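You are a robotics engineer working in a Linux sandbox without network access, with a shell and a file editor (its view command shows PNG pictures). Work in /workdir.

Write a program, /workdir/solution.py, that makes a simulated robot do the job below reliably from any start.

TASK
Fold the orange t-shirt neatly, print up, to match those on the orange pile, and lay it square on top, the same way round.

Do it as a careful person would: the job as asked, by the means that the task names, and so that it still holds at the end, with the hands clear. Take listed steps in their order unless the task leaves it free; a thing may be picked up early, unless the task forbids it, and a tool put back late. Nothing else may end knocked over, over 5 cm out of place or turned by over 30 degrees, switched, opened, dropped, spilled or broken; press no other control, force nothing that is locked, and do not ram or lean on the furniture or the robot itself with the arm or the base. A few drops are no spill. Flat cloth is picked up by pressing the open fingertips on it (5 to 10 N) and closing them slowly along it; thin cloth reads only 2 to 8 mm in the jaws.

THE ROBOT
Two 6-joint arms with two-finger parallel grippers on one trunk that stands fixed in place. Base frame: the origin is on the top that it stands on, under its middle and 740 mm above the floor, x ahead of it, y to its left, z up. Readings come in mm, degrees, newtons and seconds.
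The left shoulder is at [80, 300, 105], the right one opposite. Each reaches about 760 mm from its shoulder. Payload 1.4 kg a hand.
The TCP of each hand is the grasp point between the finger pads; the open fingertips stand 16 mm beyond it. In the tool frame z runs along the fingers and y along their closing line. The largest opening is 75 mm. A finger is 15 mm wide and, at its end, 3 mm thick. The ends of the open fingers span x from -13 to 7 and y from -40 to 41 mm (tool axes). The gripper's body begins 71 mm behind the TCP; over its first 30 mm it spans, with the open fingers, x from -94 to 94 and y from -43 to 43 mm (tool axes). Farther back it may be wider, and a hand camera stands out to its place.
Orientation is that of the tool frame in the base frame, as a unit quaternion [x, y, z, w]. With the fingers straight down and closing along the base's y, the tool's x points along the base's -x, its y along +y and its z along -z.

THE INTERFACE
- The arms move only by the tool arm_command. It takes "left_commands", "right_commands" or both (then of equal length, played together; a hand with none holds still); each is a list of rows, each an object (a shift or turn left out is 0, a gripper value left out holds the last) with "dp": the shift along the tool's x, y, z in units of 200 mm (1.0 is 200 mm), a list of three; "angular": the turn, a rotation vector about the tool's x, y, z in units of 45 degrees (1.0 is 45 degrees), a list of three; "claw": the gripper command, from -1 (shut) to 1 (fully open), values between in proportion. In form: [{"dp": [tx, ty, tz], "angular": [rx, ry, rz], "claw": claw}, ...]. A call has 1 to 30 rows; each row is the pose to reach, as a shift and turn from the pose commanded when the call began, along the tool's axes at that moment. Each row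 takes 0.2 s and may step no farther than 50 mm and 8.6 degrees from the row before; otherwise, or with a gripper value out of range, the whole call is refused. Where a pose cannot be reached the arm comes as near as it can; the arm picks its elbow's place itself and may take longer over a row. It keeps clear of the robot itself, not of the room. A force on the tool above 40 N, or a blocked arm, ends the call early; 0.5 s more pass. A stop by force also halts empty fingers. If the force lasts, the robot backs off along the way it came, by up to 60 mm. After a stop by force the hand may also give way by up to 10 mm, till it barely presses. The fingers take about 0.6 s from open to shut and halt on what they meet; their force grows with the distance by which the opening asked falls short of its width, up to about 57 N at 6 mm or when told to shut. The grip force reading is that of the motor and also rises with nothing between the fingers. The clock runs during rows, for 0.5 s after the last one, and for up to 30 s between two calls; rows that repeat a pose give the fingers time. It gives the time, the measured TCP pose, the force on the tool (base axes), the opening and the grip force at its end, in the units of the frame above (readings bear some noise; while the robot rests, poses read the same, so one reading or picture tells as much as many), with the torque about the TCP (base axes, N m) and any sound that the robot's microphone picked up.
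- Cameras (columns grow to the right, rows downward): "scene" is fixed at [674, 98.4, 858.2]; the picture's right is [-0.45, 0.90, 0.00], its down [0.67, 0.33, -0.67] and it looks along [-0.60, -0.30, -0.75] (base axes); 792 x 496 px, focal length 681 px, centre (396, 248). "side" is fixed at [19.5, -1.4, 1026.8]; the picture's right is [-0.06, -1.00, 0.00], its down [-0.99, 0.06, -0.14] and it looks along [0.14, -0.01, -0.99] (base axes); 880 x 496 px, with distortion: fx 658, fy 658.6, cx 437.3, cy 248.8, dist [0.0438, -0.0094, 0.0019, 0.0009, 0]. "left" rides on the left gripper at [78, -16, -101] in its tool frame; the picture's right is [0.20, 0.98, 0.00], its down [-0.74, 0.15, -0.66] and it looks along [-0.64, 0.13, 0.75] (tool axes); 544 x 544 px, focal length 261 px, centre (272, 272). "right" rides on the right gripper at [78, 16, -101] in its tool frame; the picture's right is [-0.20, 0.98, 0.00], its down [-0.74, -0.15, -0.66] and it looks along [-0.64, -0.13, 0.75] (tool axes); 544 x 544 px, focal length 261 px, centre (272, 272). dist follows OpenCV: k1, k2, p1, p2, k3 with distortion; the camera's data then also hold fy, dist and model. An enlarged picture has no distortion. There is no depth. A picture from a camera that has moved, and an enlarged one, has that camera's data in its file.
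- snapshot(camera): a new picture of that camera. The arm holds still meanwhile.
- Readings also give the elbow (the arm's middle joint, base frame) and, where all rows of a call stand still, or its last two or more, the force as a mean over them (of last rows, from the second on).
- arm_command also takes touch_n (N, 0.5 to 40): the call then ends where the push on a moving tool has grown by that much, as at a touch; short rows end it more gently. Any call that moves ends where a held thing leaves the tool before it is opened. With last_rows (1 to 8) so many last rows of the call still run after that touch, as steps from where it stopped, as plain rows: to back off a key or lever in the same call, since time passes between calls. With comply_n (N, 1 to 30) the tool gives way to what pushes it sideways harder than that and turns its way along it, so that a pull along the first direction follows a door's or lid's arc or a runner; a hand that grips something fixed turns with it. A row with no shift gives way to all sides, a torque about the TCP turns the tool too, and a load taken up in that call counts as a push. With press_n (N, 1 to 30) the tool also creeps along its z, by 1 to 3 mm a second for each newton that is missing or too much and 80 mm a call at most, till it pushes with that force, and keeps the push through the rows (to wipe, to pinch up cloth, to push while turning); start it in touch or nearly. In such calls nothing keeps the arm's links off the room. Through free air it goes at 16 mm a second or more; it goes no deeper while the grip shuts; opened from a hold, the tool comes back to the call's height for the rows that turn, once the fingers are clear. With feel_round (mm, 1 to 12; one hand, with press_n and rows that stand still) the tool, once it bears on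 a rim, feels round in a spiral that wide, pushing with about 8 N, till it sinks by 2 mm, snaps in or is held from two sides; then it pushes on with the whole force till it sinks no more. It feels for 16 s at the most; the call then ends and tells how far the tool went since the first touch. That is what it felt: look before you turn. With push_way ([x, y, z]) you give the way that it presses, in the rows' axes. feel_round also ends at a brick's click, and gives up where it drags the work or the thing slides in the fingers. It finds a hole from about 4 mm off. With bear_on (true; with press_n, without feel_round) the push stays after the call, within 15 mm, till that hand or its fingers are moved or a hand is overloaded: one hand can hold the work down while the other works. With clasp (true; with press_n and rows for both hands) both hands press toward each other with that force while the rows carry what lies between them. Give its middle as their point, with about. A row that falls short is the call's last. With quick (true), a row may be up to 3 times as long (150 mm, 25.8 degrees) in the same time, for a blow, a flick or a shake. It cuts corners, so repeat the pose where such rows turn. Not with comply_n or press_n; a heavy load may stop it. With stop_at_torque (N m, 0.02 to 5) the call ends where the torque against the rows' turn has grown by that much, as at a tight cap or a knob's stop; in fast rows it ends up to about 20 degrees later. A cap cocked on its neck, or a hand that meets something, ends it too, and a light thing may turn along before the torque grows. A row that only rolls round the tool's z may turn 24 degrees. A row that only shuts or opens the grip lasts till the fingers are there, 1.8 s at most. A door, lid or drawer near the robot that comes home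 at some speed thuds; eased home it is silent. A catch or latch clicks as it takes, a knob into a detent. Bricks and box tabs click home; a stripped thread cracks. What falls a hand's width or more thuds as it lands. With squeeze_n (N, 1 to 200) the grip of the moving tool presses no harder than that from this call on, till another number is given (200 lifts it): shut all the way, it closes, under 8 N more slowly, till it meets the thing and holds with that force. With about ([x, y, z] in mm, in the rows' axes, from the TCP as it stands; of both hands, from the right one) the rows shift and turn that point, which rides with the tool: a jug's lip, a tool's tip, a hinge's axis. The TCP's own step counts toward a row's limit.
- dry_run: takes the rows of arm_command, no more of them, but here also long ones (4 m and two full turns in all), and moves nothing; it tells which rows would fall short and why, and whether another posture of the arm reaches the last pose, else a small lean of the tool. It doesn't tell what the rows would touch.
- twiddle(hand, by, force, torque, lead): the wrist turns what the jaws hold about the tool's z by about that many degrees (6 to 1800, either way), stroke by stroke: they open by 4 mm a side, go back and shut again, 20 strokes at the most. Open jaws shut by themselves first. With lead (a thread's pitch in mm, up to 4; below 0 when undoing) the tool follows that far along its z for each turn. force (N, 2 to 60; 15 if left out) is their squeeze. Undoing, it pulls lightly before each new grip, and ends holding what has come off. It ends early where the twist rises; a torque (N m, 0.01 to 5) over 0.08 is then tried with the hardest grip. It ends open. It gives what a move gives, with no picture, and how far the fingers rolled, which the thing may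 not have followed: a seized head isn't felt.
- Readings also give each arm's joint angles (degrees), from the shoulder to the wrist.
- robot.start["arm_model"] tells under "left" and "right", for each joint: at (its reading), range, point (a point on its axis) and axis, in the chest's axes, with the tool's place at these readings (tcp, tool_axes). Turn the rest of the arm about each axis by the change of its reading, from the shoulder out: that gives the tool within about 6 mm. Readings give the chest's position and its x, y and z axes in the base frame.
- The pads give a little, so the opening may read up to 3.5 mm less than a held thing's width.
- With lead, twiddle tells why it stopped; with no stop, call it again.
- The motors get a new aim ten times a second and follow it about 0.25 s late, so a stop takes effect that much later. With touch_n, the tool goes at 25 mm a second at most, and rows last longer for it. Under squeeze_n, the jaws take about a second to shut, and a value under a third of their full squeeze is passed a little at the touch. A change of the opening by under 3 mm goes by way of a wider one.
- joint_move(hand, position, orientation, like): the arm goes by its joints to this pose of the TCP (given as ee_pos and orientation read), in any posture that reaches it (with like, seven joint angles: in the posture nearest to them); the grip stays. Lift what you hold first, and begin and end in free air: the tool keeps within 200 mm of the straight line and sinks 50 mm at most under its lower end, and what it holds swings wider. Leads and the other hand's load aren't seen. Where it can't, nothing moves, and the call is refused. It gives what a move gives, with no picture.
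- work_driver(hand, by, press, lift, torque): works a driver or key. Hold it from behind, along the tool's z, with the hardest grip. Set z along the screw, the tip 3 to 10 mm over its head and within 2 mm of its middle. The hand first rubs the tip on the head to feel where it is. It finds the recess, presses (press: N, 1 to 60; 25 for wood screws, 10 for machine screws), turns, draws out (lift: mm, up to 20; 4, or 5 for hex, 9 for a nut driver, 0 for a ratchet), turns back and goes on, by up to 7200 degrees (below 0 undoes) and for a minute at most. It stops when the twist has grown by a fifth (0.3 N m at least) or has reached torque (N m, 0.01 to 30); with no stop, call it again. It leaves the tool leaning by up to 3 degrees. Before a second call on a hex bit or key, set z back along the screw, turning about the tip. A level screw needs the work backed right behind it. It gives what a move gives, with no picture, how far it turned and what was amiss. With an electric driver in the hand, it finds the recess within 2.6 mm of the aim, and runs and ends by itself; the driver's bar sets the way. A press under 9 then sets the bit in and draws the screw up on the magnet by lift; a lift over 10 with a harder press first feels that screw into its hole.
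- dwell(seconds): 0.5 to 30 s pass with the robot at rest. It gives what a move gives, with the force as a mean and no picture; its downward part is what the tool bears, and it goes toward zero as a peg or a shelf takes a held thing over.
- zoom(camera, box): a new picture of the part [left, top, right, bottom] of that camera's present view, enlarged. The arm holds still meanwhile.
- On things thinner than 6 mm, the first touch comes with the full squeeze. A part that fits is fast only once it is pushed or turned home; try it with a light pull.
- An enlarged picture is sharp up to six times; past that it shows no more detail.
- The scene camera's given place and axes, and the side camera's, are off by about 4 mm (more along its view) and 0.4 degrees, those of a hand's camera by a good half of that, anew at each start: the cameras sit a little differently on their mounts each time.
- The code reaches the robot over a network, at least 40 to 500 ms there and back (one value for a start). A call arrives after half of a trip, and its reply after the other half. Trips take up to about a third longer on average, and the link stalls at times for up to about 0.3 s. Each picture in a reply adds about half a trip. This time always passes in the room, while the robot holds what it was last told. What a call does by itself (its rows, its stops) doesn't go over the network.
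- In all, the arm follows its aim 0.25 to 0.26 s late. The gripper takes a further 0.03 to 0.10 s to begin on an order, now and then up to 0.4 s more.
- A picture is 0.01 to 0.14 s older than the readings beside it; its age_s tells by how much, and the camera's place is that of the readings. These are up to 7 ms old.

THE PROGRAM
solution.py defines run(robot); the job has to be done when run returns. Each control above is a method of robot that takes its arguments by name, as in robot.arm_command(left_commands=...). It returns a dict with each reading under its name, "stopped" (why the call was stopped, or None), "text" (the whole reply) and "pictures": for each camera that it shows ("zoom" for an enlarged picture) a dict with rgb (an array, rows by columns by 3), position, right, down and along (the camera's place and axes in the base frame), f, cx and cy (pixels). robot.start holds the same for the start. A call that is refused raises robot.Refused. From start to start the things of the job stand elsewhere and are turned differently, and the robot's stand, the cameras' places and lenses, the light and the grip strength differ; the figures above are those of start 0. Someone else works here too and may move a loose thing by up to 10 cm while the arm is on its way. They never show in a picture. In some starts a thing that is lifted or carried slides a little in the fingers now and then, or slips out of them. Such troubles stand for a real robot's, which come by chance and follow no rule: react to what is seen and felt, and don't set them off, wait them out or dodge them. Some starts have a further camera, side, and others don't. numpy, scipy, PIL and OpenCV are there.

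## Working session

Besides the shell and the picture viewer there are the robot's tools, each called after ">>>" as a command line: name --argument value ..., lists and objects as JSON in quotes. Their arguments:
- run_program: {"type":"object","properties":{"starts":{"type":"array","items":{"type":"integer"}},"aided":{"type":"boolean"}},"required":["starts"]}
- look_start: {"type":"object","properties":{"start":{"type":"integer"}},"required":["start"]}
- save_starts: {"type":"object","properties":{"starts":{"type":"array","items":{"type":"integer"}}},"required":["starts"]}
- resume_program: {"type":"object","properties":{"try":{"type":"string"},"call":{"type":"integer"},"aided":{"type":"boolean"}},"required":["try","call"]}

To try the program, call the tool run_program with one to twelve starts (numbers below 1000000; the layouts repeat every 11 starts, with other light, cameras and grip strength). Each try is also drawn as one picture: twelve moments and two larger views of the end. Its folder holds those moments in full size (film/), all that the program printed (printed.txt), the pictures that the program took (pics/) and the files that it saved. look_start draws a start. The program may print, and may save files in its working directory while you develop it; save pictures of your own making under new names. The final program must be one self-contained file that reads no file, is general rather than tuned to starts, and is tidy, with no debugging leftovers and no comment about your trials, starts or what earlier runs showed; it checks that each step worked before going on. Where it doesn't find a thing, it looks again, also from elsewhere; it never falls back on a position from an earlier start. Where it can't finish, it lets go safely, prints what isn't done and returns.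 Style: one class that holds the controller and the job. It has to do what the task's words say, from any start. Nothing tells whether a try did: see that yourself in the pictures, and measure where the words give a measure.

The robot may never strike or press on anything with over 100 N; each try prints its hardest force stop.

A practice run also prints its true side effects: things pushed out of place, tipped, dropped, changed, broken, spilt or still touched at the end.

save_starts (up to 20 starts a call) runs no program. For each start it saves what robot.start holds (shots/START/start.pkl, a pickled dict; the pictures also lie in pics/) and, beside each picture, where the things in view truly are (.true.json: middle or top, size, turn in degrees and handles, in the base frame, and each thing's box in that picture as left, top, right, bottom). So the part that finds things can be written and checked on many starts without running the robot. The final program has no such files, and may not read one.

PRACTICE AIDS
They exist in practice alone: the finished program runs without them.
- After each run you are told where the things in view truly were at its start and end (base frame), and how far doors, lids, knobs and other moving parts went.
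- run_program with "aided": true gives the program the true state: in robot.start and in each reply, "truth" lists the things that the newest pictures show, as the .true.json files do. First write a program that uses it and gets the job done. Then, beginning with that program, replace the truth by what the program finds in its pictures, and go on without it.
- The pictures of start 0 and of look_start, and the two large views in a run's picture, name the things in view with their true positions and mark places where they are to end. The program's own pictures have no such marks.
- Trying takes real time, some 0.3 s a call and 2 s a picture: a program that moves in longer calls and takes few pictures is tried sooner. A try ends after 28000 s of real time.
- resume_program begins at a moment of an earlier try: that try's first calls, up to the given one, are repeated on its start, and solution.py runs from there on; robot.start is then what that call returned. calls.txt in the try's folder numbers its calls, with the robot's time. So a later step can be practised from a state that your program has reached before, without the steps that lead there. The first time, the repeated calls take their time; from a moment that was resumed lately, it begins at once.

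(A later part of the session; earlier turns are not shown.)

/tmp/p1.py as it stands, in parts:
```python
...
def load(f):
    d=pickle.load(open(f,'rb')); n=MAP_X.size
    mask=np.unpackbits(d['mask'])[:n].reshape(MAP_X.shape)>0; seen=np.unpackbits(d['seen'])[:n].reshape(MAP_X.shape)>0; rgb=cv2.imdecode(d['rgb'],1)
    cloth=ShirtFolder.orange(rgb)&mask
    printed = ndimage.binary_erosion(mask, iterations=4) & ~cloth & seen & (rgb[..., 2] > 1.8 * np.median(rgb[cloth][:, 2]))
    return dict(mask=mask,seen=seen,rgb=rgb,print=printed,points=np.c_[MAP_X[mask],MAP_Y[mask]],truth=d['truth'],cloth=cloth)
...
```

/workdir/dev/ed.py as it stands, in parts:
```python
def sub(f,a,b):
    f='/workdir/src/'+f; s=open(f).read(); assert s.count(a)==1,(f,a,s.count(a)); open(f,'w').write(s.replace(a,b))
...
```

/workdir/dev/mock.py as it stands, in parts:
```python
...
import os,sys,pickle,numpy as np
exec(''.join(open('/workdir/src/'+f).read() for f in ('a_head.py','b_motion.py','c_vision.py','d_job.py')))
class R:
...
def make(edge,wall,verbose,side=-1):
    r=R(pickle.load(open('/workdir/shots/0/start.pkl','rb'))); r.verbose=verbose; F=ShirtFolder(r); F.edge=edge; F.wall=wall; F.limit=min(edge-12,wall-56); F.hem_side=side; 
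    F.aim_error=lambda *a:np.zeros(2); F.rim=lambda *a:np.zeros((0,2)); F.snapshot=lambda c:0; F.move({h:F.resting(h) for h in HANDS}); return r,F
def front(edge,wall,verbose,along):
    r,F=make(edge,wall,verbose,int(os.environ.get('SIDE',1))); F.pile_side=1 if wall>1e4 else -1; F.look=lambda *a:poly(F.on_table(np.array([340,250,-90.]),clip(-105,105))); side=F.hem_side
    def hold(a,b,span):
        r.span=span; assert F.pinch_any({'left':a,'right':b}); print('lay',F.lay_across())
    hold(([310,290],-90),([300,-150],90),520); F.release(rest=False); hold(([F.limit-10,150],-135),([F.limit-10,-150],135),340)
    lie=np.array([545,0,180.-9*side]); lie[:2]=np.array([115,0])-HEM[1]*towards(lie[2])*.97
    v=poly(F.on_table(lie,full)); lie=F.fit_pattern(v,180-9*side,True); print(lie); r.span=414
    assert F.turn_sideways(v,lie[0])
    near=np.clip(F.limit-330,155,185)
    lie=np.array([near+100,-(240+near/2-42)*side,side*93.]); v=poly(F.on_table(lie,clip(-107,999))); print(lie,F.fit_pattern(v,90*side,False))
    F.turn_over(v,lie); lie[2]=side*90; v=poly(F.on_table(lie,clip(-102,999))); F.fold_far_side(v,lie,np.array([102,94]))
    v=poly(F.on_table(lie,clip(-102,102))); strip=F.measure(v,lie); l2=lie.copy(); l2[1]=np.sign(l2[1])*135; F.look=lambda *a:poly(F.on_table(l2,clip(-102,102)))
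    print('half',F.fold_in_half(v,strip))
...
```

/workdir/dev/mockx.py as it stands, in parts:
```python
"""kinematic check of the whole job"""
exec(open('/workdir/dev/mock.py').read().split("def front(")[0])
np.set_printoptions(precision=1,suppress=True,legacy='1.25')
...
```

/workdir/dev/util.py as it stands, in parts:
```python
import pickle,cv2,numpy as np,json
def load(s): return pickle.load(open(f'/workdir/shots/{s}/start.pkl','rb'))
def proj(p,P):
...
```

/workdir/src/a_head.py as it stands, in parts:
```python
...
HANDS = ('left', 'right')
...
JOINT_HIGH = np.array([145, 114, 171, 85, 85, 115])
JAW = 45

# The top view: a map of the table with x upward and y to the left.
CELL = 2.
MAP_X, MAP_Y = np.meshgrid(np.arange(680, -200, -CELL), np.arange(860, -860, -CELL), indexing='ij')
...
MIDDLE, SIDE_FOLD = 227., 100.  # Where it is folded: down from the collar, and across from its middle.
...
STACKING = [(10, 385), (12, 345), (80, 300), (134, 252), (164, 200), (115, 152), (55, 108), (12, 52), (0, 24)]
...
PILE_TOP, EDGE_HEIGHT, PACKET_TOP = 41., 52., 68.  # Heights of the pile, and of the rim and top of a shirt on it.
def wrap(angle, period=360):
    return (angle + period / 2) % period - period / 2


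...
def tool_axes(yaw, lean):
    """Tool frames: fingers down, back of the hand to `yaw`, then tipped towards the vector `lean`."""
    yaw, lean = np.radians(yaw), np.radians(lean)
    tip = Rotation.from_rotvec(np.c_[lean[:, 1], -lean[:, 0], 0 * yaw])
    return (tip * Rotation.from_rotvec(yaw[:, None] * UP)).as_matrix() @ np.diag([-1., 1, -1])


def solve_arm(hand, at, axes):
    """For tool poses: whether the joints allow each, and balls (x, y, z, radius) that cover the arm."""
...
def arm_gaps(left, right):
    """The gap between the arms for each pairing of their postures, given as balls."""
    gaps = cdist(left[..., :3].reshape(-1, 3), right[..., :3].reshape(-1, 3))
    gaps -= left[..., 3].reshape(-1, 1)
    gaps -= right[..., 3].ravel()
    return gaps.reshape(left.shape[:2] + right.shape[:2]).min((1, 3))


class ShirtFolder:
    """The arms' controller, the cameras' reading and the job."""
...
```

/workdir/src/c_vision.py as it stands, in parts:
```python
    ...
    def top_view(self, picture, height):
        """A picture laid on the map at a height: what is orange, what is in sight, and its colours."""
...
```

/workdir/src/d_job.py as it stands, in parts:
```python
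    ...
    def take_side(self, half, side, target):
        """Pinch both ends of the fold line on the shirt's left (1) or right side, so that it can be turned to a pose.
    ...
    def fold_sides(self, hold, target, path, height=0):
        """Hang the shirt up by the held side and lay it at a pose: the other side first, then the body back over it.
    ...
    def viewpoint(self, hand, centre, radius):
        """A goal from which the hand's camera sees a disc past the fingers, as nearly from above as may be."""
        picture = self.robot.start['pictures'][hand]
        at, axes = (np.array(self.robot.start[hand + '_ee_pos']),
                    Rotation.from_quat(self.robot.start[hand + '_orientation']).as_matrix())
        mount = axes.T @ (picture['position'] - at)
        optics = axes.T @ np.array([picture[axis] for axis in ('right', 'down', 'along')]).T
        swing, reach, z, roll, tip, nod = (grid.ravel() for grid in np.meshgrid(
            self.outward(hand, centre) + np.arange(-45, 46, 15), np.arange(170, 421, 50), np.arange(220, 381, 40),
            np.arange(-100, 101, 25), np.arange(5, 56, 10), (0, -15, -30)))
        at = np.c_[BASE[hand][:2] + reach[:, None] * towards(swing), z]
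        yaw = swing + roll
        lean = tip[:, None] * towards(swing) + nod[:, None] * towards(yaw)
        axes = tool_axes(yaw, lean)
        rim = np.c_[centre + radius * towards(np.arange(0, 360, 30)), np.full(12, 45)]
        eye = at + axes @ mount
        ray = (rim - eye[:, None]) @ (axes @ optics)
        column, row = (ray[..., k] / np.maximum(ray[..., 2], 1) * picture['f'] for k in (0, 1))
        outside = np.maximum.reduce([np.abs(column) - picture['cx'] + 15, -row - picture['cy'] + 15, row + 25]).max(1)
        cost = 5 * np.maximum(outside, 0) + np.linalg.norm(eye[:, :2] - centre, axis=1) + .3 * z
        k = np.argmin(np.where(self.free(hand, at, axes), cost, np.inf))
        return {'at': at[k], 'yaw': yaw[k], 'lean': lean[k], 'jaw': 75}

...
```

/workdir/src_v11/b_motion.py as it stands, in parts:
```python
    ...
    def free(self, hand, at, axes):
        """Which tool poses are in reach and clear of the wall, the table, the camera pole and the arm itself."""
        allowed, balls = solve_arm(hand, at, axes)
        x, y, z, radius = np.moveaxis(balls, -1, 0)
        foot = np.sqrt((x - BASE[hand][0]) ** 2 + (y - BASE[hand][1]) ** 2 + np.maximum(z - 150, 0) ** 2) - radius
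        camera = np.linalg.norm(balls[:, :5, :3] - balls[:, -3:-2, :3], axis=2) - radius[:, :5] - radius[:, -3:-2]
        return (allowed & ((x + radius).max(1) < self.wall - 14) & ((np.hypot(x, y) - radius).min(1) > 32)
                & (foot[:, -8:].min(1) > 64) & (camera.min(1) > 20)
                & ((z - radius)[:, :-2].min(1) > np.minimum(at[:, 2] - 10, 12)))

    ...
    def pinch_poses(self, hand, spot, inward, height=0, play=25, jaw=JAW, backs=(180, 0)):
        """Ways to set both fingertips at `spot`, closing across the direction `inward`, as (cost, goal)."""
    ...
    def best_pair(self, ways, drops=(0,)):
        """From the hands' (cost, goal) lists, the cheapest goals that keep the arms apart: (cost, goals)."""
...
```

View /workdir/v/m.jpg

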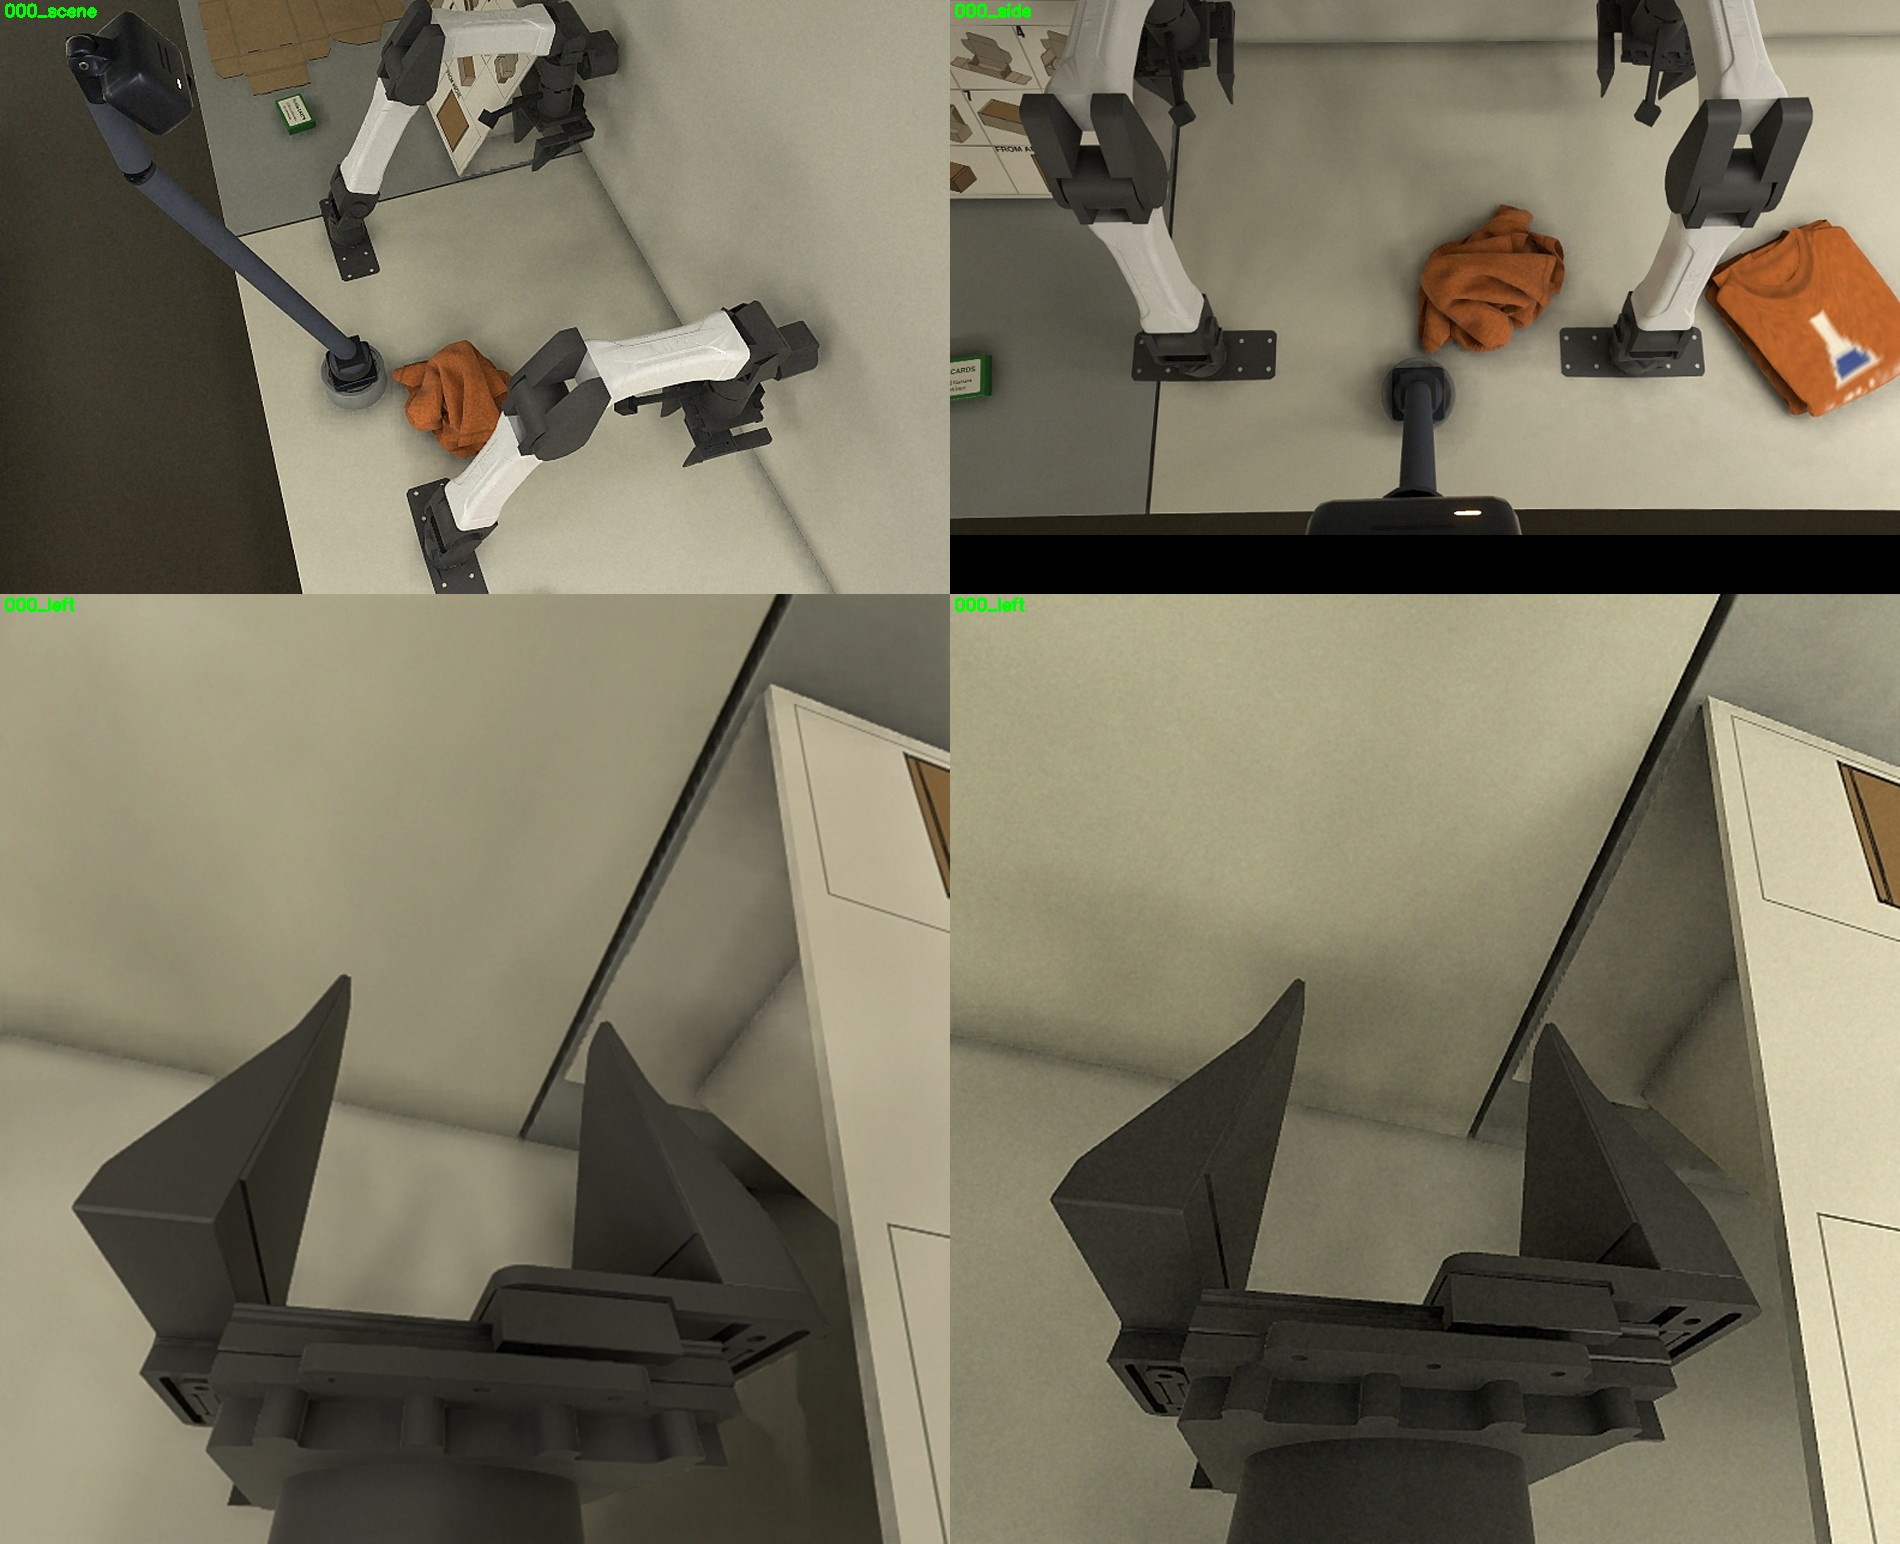

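```bash
cd /workdir && cat > /tmp/b.py <<'EOF'
import pickle,numpy as np
np.set_printoptions(precision=0,suppress=True)
def P(s,c): return pickle.load(open(f'shots/{s}/start.pkl','rb'))['pictures'][c]
def ray(p,u,v): return np.array(p['along'])+np.array(p['right'])*(u-p['cx'])/p['f']+np.array(p['down'])*(v-p['cy'])/p['f']
def hit(p,u,v,ax,val): r=ray(p,u,v); o=np.array(p['position']); return o+r*(val-o[ax])/r[ax]
p=P(12,'scene'); k=p['rgb'].shape[1]/950; a=hit(p,456*k,177*k,2,0); print('corner',a)
p=P(12,'left'); k=544/950; b=hit(p,770*k,(685-594)*k,2,0); print('corner',b)
for u,v in((800,900),(880,1540)): print('edge',hit(p,u*k,(v-594)*k,1,a[1]))
p=P(34,'scene'); k=p['rgb'].shape[1]/862
for z in(250,300,350,400): print('top',hit(p,60*k,88*k,2,z))
print('bottom',hit(p,60*k,296*k,2,0))
EOF
python3 /tmp/b.py; cat > /tmp/tv.py <<'EOF'
exec(open('/workdir/dev/mock.py').read().split("def front(")[0])
T=[]
for L in range(11):
    acc=np.zeros(MAP_X.shape+(3,),'u1'); got=np.zeros(MAP_X.shape,bool)
    for c in('side','scene'):
      for s in range(L,40,11):
        st=pickle.load(open(f'/workdir/shots/{s}/start.pkl','rb')); F=ShirtFolder(R(st)); o,seen,rgb=F.top_view(st['pictures'][c],0); n=seen&~got; acc[n]=rgb[n]; got|=seen
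    im=np.ascontiguousarray(acc[...,::-1])
    for y in(-350,350): cv2.line(im,((860-y)//2,0),((860-y)//2,440),(0,255,0),1)
    cv2.putText(im,str(L),(400,40),0,1,(0,255,255),2); T.append(cv2.resize(im,None,fx=.72,fy=.72,interpolation=cv2.INTER_AREA))
T.append(T[0]*0); cv2.imwrite('/workdir/v/m.jpg',np.vstack([np.hstack(T[i:i+3]) for i in range(0,12,3)]))
EOF
python3 /tmp/tv.py
```

```text
corner [298. 385.   0.]
corner [299. 381.  -0.]
edge [349. 385.  76.]
edge [431. 385. 209.]
top [458. 526. 250.]
top [364. 464. 300.]
top [270. 403. 350.]
top [177. 341. 400.]
bottom [294. 532.   0.]
```

View /workdir/v/m.jpg

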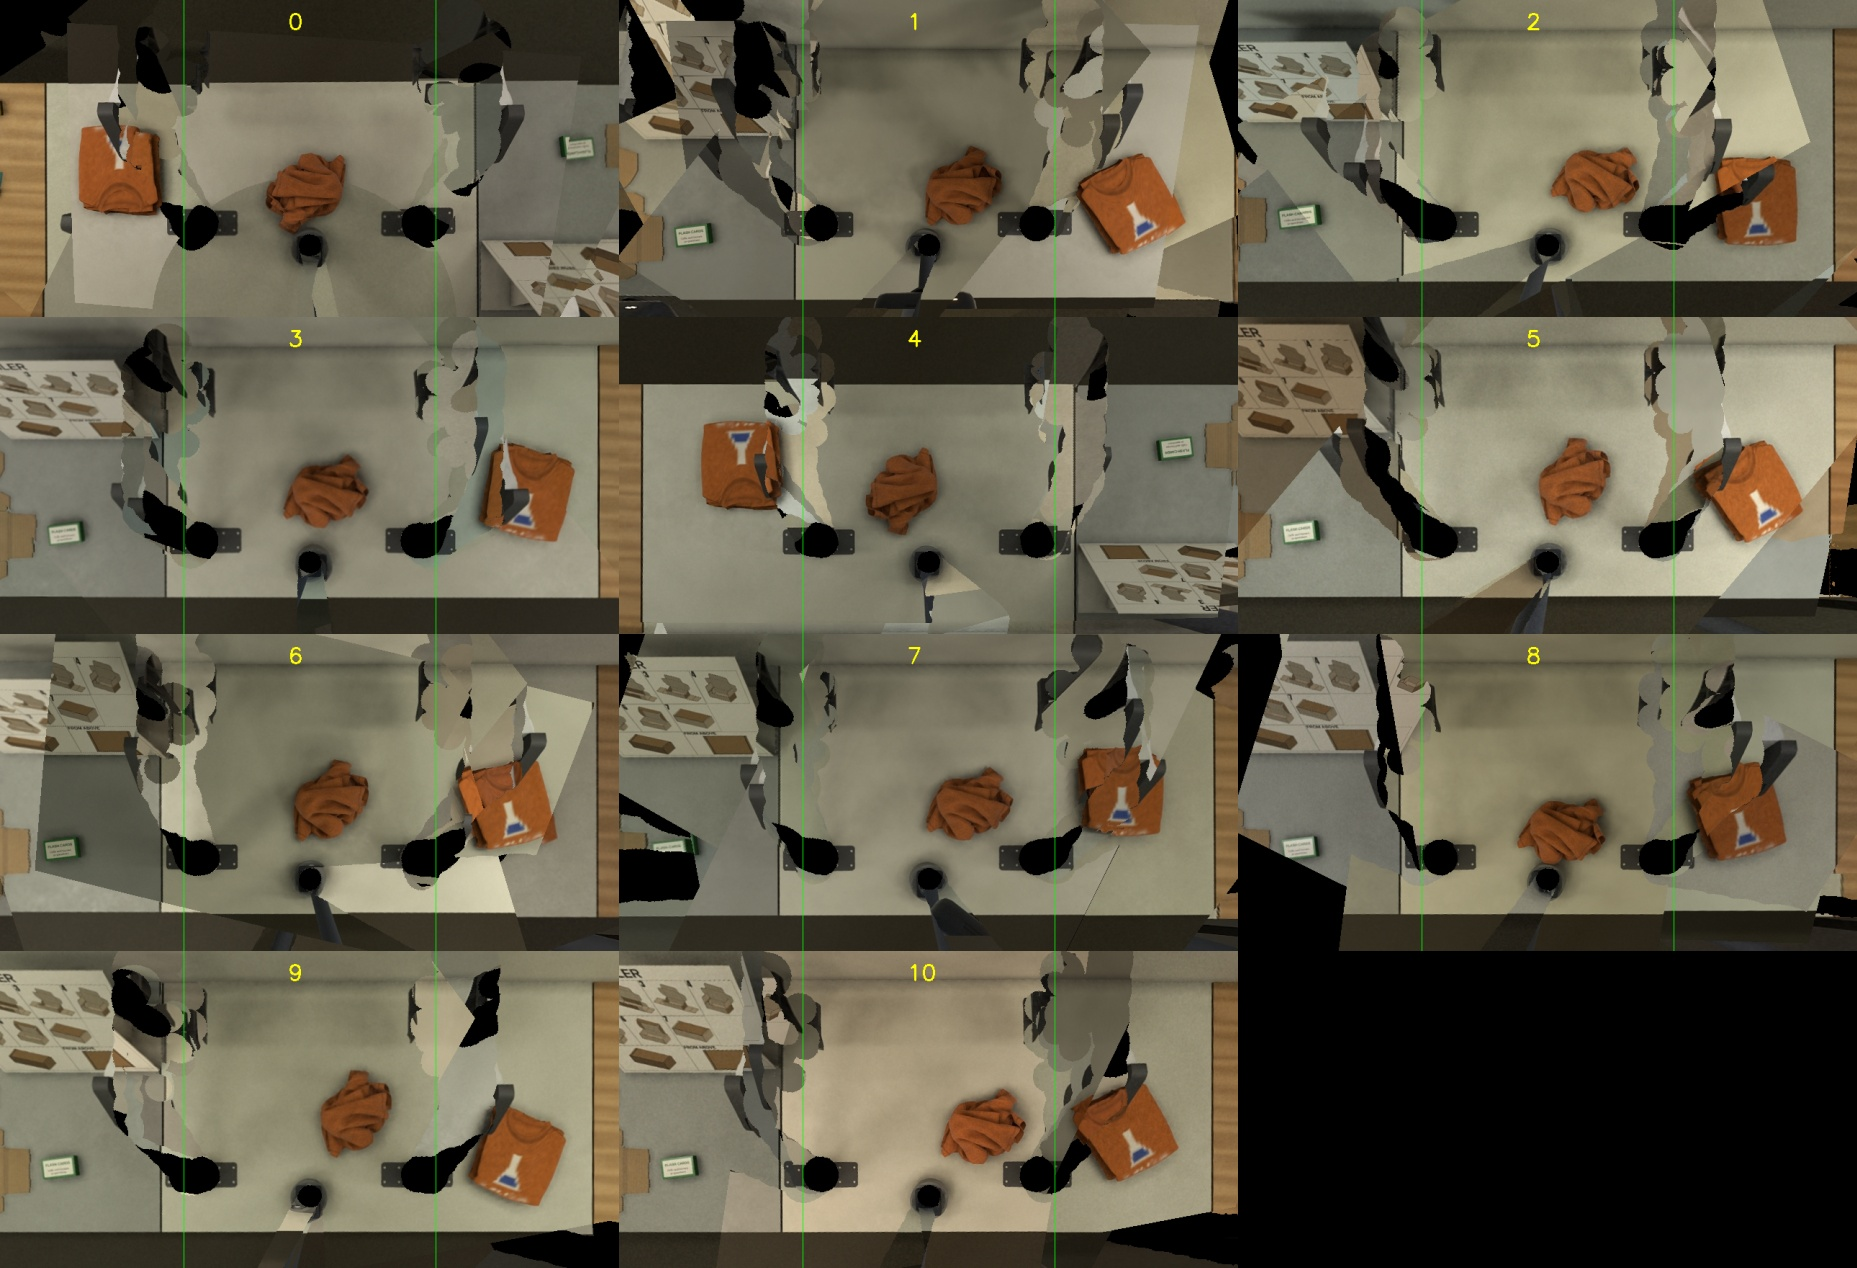

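```bash
cd /workdir && for s in 38 43; do grep -E "NOTE (target|hold)|edge |NOTE measured" runs/036_start$s/log.txt | tail -3 | cut -c1-600; grep -A1 "NOTE target" runs/036_start$s/log.txt | tail -1; done; for s in 35 36 37 39 41 42 44; do grep -E "NOTE (target|laid)" runs/036_start$s/log.txt | cut -c1-200;  grep -A1 "NOTE target" runs/036_start$s/log.txt | tail -1; grep "NOTE hold" runs/036_start$s/log.txt | tail -1 | sed -E 's/np.float64//g; s/([0-9]\.[0-9])[0-9]+/\1/g; s/array//g' | cut -c14-; done; sed -n 30,60p dev/mock.py | cut -c1-260
```

```text
   NOTE measured [355.8, 248.4, 275.6] -25.8 203.5 5.7 -98.9 182.4 tops [999, 999, 999, 13, -22, -21, -25, -25, -25, -25, -25, -27, -27, -25, -23, -25, 25]
   NOTE target [284.2, -190.7, 38.3] 38.3
   NOTE hold {'line': array([264.92053032, 150.23914561,  95.58374945]), 'side': 1, 'left': {'along': np.float64(78.22878092690252), 'spare': np.float64(3.1713780038374786), 'error': array([6.76705952, 9.79111361]), 'yaw': np.float64(-180.0)}, 'right': {'along': np.float64(-99.48043135563886), 'spare': np.float64(1.2883250635879897), 'error': array([-1.00011109, -0.28013745]), 'yaw': np.float64(1.4210854715202004e-14)}}
   slabs [[290, -196, 34], [289, -192, 38]] believed [285.7, -192.9, 37.3]
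   NOTE measured [389.6, 256.5, 264.2] -21.3 223.5 3.0 -103.7 180.2 tops [999, 999, 999, 42, -15, -21, -17, -19, -21, -21, -25, -19, -19, -17, -15, -13, 4]
   NOTE target [288.0, -202.4, 36.5] 36.5
   NOTE hold {'line': array([279.95859558, 166.05326255,  84.22205461]), 'side': 1, 'left': {'along': np.float64(83.07151335086394), 'spare': np.float64(-0.03064843355519035), 'error': array([-5.90980274,  0.83203131]), 'yaw': np.float64(-180.0)}, 'right': {'along': np.float64(-103.6286036690427), 'spare': np.float64(-0.9558778483505976), 'error': array([-21.51903981,  -2.12659664]), 'yaw': np.float64(1.4210854715202004e-14)}}
   slabs [[265, -223, 36], [289, -204, 36]] believed [288.6, -192.3, 36.8]
   NOTE target [328.0, -121.5, 6.4] 6.4
   NOTE laid [22.9, 18.6, 8.4] shift [11.4, 12.8] overhang 20.2
   slabs [[322, -124, 5], [329, -126, 6]] believed [328.0, -131.0, 6.1]
{'line': ([269.6 , 154.2,  93.4]), 'side': 1, 'left': {'along': (80.3), 'spare': (-0.8), 'error': ([2.8, 3.8 ]), 'yaw': (-180.0)}, 'right': {'along': (-100.5), 'spare': (-0.9), 'error': ([5.4, 2.5]), 'yaw': (0.0)}}
   NOTE target [336.7, -138.9, -9.7] -9.7
   NOTE laid [14.3, 11.8, -4.1] shift [3.1, 22.0] overhang 35.3
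   slabs [[336, -156, -11], [335, -144, -10]] believed [326.4, -135.3, -11.4]
{'line': ([262.1, 160.0,  92.2]), 'side': 1, 'left': {'along': (82.5), 'spare': (0.8), 'error': ([-1.0, -7.6]), 'yaw': (1.4e-14)}, 'right': {'along': (-103.6), 'spare': (-3.9), 'error': ([-6.3, -3.6]), 'yaw': (0.0)}}
   NOTE target [334.3, 116.6, -174.1] -174.1
   NOTE laid [15.9, 19.2, 9.9] shift [1.2, 11.7] overhang 29.1
   slabs [[325, 114, -174], [338, 116, -174]] believed [335.8, 114.6, -171.5]
{'line': ([ 260.5, -166.5 ,   87.8]), 'side': 1, 'left': {'along': (80.3), 'spare': (0.0), 'error': ([3.6, 6.1]), 'yaw': (-180.0)}, 'right': {'along': (-102.3), 'spare': (-1.1), 'error': ([4.2, 1.4]), 'yaw': (-180.0)}}
   NOTE target [285.6, -176.9, 21.9] 21.9
   NOTE laid [23.7, -16.2, 2.6] shift [6.0, -14.6] overhang 14.2
   slabs [[284, -178, 21], [288, -177, 22]] believed [292.5, -161.3, 24.4]
{'line': ([256.2, 176.5,  83.2]), 'side': 1, 'left': {'along': (84.4), 'spare': (-6.5), 'error': ([-5.8,  3.4]), 'yaw': (-180.0)}, 'right': {'along': (-104.8), 'spare': (3.1), 'error': ([0.4, 6.0]), 'yaw': (0.0)}}
   NOTE target [309.6, -174.7, 18.5] 18.5
   NOTE laid [27.0, -14.1, 3.0] shift [13.3, -12.9] overhang 20.3
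   slabs [[282, -191, 18], [308, -176, 19]] believed [309.2, -169.4, 22.0]
{'line': ([271.5, 150.9,  90.7]), 'side': 1, 'left': {'along': (89.3), 'spare': (2.8), 'error': ([-3.9, -0.4]), 'yaw': (-179.9)}, 'right': {'along': (-112.5), 'spare': (-3.0), 'error': ([-15.7, -16.8]), 'yaw': (0.0)}}
   NOTE target [333.0, -193.4, -17.6] -17.6
   NOTE laid [-0.0, 12.8, 5.7] shift [-3.4, 10.5] overhang 21.5
   slabs [[330, -198, -20], [330, -191, -18]] believed [325.0, -191.3, -17.9]
{'line': ([248.8, 132.5,  98.6]), 'side': 1, 'left': {'along': (81.3), 'spare': (-2.9), 'error': ([8.5, 4.7]), 'yaw': (-180.0)}, 'right': {'along': (-101.2), 'spare': (-0.5), 'error': ([-6.0, -1.5]), 'yaw': (0.0)}}
   NOTE target [336.2, 113.3, 178.1] 178.1
   NOTE laid [10.1, 20.6, 9.7] shift [-4.6, 13.3] overhang 20.9
   slabs [[320, 120, -180], [332, 117, 177]] believed [328.3, 111.2, -180.4]
{'line': ([ 270.1, -173.3,   93.3]), 'side': 1, 'left': {'along': (79.2), 'spare': (-6.8), 'error': ([ 7.0, -5.8]), 'yaw': (-179.9)}, 'right': {'along': (-101.6), 'spare': (0.5), 'error': ([-8.8, -8.5]), 'yaw': (-179.9)}}
        kk=np.argmin(gap); l,r=B['left'][1][kk],B['right'][1][kk]; D=cdist(l[:,:3],r[:,:3])-l[:,3:]-r[:,3]; ij=np.unravel_index(D.argmin(),D.shape); NM=['up']*5+['fore']*6+['wr0','motor','wr','wr2']+['rail']*2+['body']*2+['cam0','cam']+['fin']*2
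        pair=(NM[ij[0]],np.int_(l[ij[0],:3]).tolist(),NM[ij[1]],np.int_(r[ij[1],:3]).tolist()) if min(gap)<25 else ''
        low=min((B[h][1][:,:-2,2]-B[h][1][:,:-2,3]).min() for h in HANDS)
        s.t+=n*.2+.8; fr=sys._getframe(2).f_code.co_name
        tilt={h:int(np.degrees(np.arccos(np.clip(-s.p[h][1][2,2],-1,1)))) for h in HANDS}
        if s.verbose or min(gap)<25 or low<-15 or not all(B[h][0].all() for h in HANDS): print(' ',fr,n,'gap %.0f@%d low %.0f'%(min(gap),np.argmin(gap),low),'bad',[int((~B[h][0]).sum()) for h in HANDS],*[(np.int_(s.p[h][0]).tolist(),tilt[h]) for h in HANDS],pa
        out=dict(stopped=None,text='')
        for h in HANDS: out.update({h+'_ee_pos':s.p[h][0],h+'_orientation':Rotation.from_matrix(s.p[h][1]).as_quat(),h+'_grip_width':6.6})
        d=out['left_ee_pos'][1]-out['right_ee_pos'][1]
        if fr=='hang_up' and d>s.span: out['left_ee_pos']=out['left_ee_pos']-[0,(d-s.span)/2,0]; out['right_ee_pos']=out['right_ee_pos']+[0,(d-s.span)/2,0]
        s.out=out; return out
def poly(P):
    m=np.zeros(MAP_X.shape,'u1'); cv2.fillPoly(m,[np.int32(np.c_[(860-P[:,1])/2,(680-P[:,0])/2].round())],1); mask=m>0
    b=max(cv2.findContours(m,cv2.RETR_EXTERNAL,cv2.CHAIN_APPROX_NONE)[0],key=len)[:,0]; b=np.c_[MAP_X[b[:,1],0],MAP_Y[0,b[:,0]]]
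    return dict(height=5,mask=mask,seen=np.ones_like(mask),outline=resample(ndimage.gaussian_filter1d(b,1.2,axis=0,mode='wrap'),4),points=np.c_[MAP_X[mask],MAP_Y[mask]],print=np.zeros(3),outside=CELL*(ndimage.distance_transform_edt(~mask)-ndimage.distance_tran
full=np.vstack([PATTERN[::-1]*[-1,1],PATTERN]); clip=lambda lo,hi,b=999:np.c_[np.clip(full[:,0],lo,hi),np.minimum(full[:,1],b)]
PILES=[(450,np.inf,(205,520,180)),(550,550,(106,-549,30)),(600,600,(123,-561,3)),(600,600,(192,-582,-13)),(497,np.inf,(271,509,182)),(600,600,(187,-554,31)),(600,600,(207,-536,16)),(600,600,(240,-520,-1)),(600,600,(176,-505,17)),(600,600,(111,-567,-20)),(600,6
def make(edge,wall,verbose,side=-1):
    r=R(pickle.load(open('/workdir/shots/0/start.pkl','rb'))); r.verbose=verbose; F=ShirtFolder(r); F.edge=edge; F.wall=wall; F.limit=min(edge-12,wall-56); F.hem_side=side; 
    F.aim_error=lambda *a:np.zeros(2); F.rim=lambda *a:np.zeros((0,2)); F.snapshot=lambda c:0; F.move({h:F.resting(h) for h in HANDS}); return r,F
def front(edge,wall,verbose,along):
    r,F=make(edge,wall,verbose,int(os.environ.get('SIDE',1))); F.pile_side=1 if wall>1e4 else -1; F.look=lambda *a:poly(F.on_table(np.array([340,250,-90.]),clip(-105,105))); side=F.hem_side
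    def hold(a,b,span):
        r.span=span; assert F.pinch_any({'left':a,'right':b}); print('lay',F.lay_across())
    hold(([310,290],-90),([300,-150],90),520); F.release(rest=False); hold(([F.limit-10,150],-135),([F.limit-10,-150],135),340)
    lie=np.array([545,0,180.-9*side]); lie[:2]=np.array([115,0])-HEM[1]*towards(lie[2])*.97
    v=poly(F.on_table(lie,full)); lie=F.fit_pattern(v,180-9*side,True); print(lie); r.span=414
    assert F.turn_sideways(v,lie[0])
    near=np.clip(F.limit-330,155,185)
    lie=np.array([near+100,-(240+near/2-42)*side,side*93.]); v=poly(F.on_table(lie,clip(-107,999))); print(lie,F.fit_pattern(v,90*side,False))
    F.turn_over(v,lie); lie[2]=side*90; v=poly(F.on_table(lie,clip(-102,999))); F.fold_far_side(v,lie,np.array([102,94]))
```

```bash
cd /workdir && cat > /tmp/e4.py <<'EOF'
exec(open('dev/ed.py').read())
sub('b_motion.py','''        """Which tool poses are in reach and clear of the wall, the table, the camera pole and the arm itself."""''','''        """Which tool poses are in reach and clear of the wall, the table, the next work place, the pole and the arm."""''')
sub('b_motion.py','''        return (allowed & ((x + radius).max(1) < self.wall - 14) & ((np.hypot(x, y) - radius).min(1) > 32)''','''        astray = (radius - self.pile_side * y > NEIGHBOUR[0]) & (z - radius < NEIGHBOUR[1]) & (np.abs(x - 150) + radius > 110)
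        return (allowed & ~astray[:, 5:].any(1) & ((x + radius).max(1) < self.wall - 14) & ((np.hypot(x, y) - radius).min(1) > 32)''')
sub('a_head.py',"JAW = 45\n","JAW = 45\nNEIGHBOUR = 368, 275  # Away from the pile, the next work place begins so far aside and has things so high.\n")
EOF
python3 /tmp/e4.py; cat > dev/feas.py <<'EOF'
"""feasible pile places for the stacking"""
exec(open('/workdir/dev/mock.py').read().split("def front(")[0])
def trial(edge,wall,ps,hs,target,L=245,aside=160,ah=0,err=(0,0,0,0)):
    r,F=make(edge,wall,False,hs); F.pile_side=ps; side=-hs
    F.move=lambda *l,**k:None; F.follow=lambda l:None; F.release=lambda:None
    pose=np.array([min(F.limit+5,450)-SIDE_FOLD+8,-(aside-10)*ps,-90*hs+ah]); half=dict(pose=pose,length=L,view=None)
    def pinch_any(grips,**k):
        cost,goals=F.best_pair({h:F.pinch_poses(h,*g,0,play=10,backs=[0]) for h,g in grips.items()},(-15,65))
        if cost>=30: return None
        for h,g in goals.items():
            F.aim[h]=np.r_[g['at'][:2],35,g['yaw'],g['lean'],0]; A=tool_axes(F.aim[h][3:4],F.aim[h][None,4:6])[0]
            F.state={**F.state,h+'_ee_pos':F.aim[h][:3],h+'_orientation':Rotation.from_matrix(A).as_quat()}
        return {h:(np.zeros(2),JAW) for h in goals}
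    F.pinch_any=pinch_any; ka=F.keep_apart; out={}
    def keep(stops):
        o=ka(stops); B={h:solve_arm(h,np.array([g[h]['at'] for g in o]),tool_axes(np.array([g[h]['yaw'] for g in o]),np.array([g[h]['lean'] for g in o])))[1] for h in HANDS}
        out['gap']=np.diag(arm_gaps(B['left'],B['right'])).min(); out['o']=o; out['lean']=max(np.linalg.norm(g[h]['lean']) for g in o[-5:] for h in HANDS); return o
    F.keep_apart=keep
    try: F.fold_sides(F.take_side(half,side,target),target,STACKING,PILE_TOP)
    except RuntimeError as e: return None,str(e)
    return out,''
if __name__=='__main__':
    for hd in map(int,sys.argv[1].split()):
        print('heading',hd)
        ps=1 if abs(wrap(hd))>90 else -1
        for x in(370,345,320,295,270):
            row=[]
            for y in(110,140,170,200,225):
                o,e=trial(*((450,np.inf) if ps>0 else (int(os.environ.get('W',600)),)*2),ps,-1,np.array([x,ps*y,hd*1.]))
                row.append('%3d/%2d'%(o['gap'],o['lean']) if o else '  '+e[4:8])
            print(x,*row,flush=True)
EOF
time python3 dev/feas.py "37 20 0 -20"
```

```text
heading 37
370  71/38  71/38  69/35  66/40  67/45
345  71/38  71/38  68/32  67/37  56/51
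320  71/37  71/31  65/34  67/43   arms
295  75/38  63/33  60/33   arms   arms
270  75/35  71/30   arms   arms   arms
heading 20
370  65/36  67/42  70/47  70/48  72/46
345  67/35  68/39  65/43  68/43  67/46
320  66/38  67/39  64/42  67/42  65/43
295  70/39  71/41  70/36  62/37   arms
270  65/36  65/38  69/34   arms   arms
heading 0
370  62/53  57/47  59/54  57/60  65/62
345  62/48  62/53  68/49  67/55  62/43
320  58/43  58/48  65/49  59/37  65/42
295  58/45  61/44  54/35  62/36  62/40
270  67/40  58/40  57/36   arms   arms
heading -20
370  54/85  56/61  51/85  47/90  47/90
345  57/59  54/83  58/64  54/85  52/84
320  53/54  58/52  57/57  58/55  50/85
295  57/49  55/54  54/57  56/62  55/55
270  53/47  57/54  53/52   arms   arms
real	1m32.044s
user	1m25.082s
sys	0m3.749s
```

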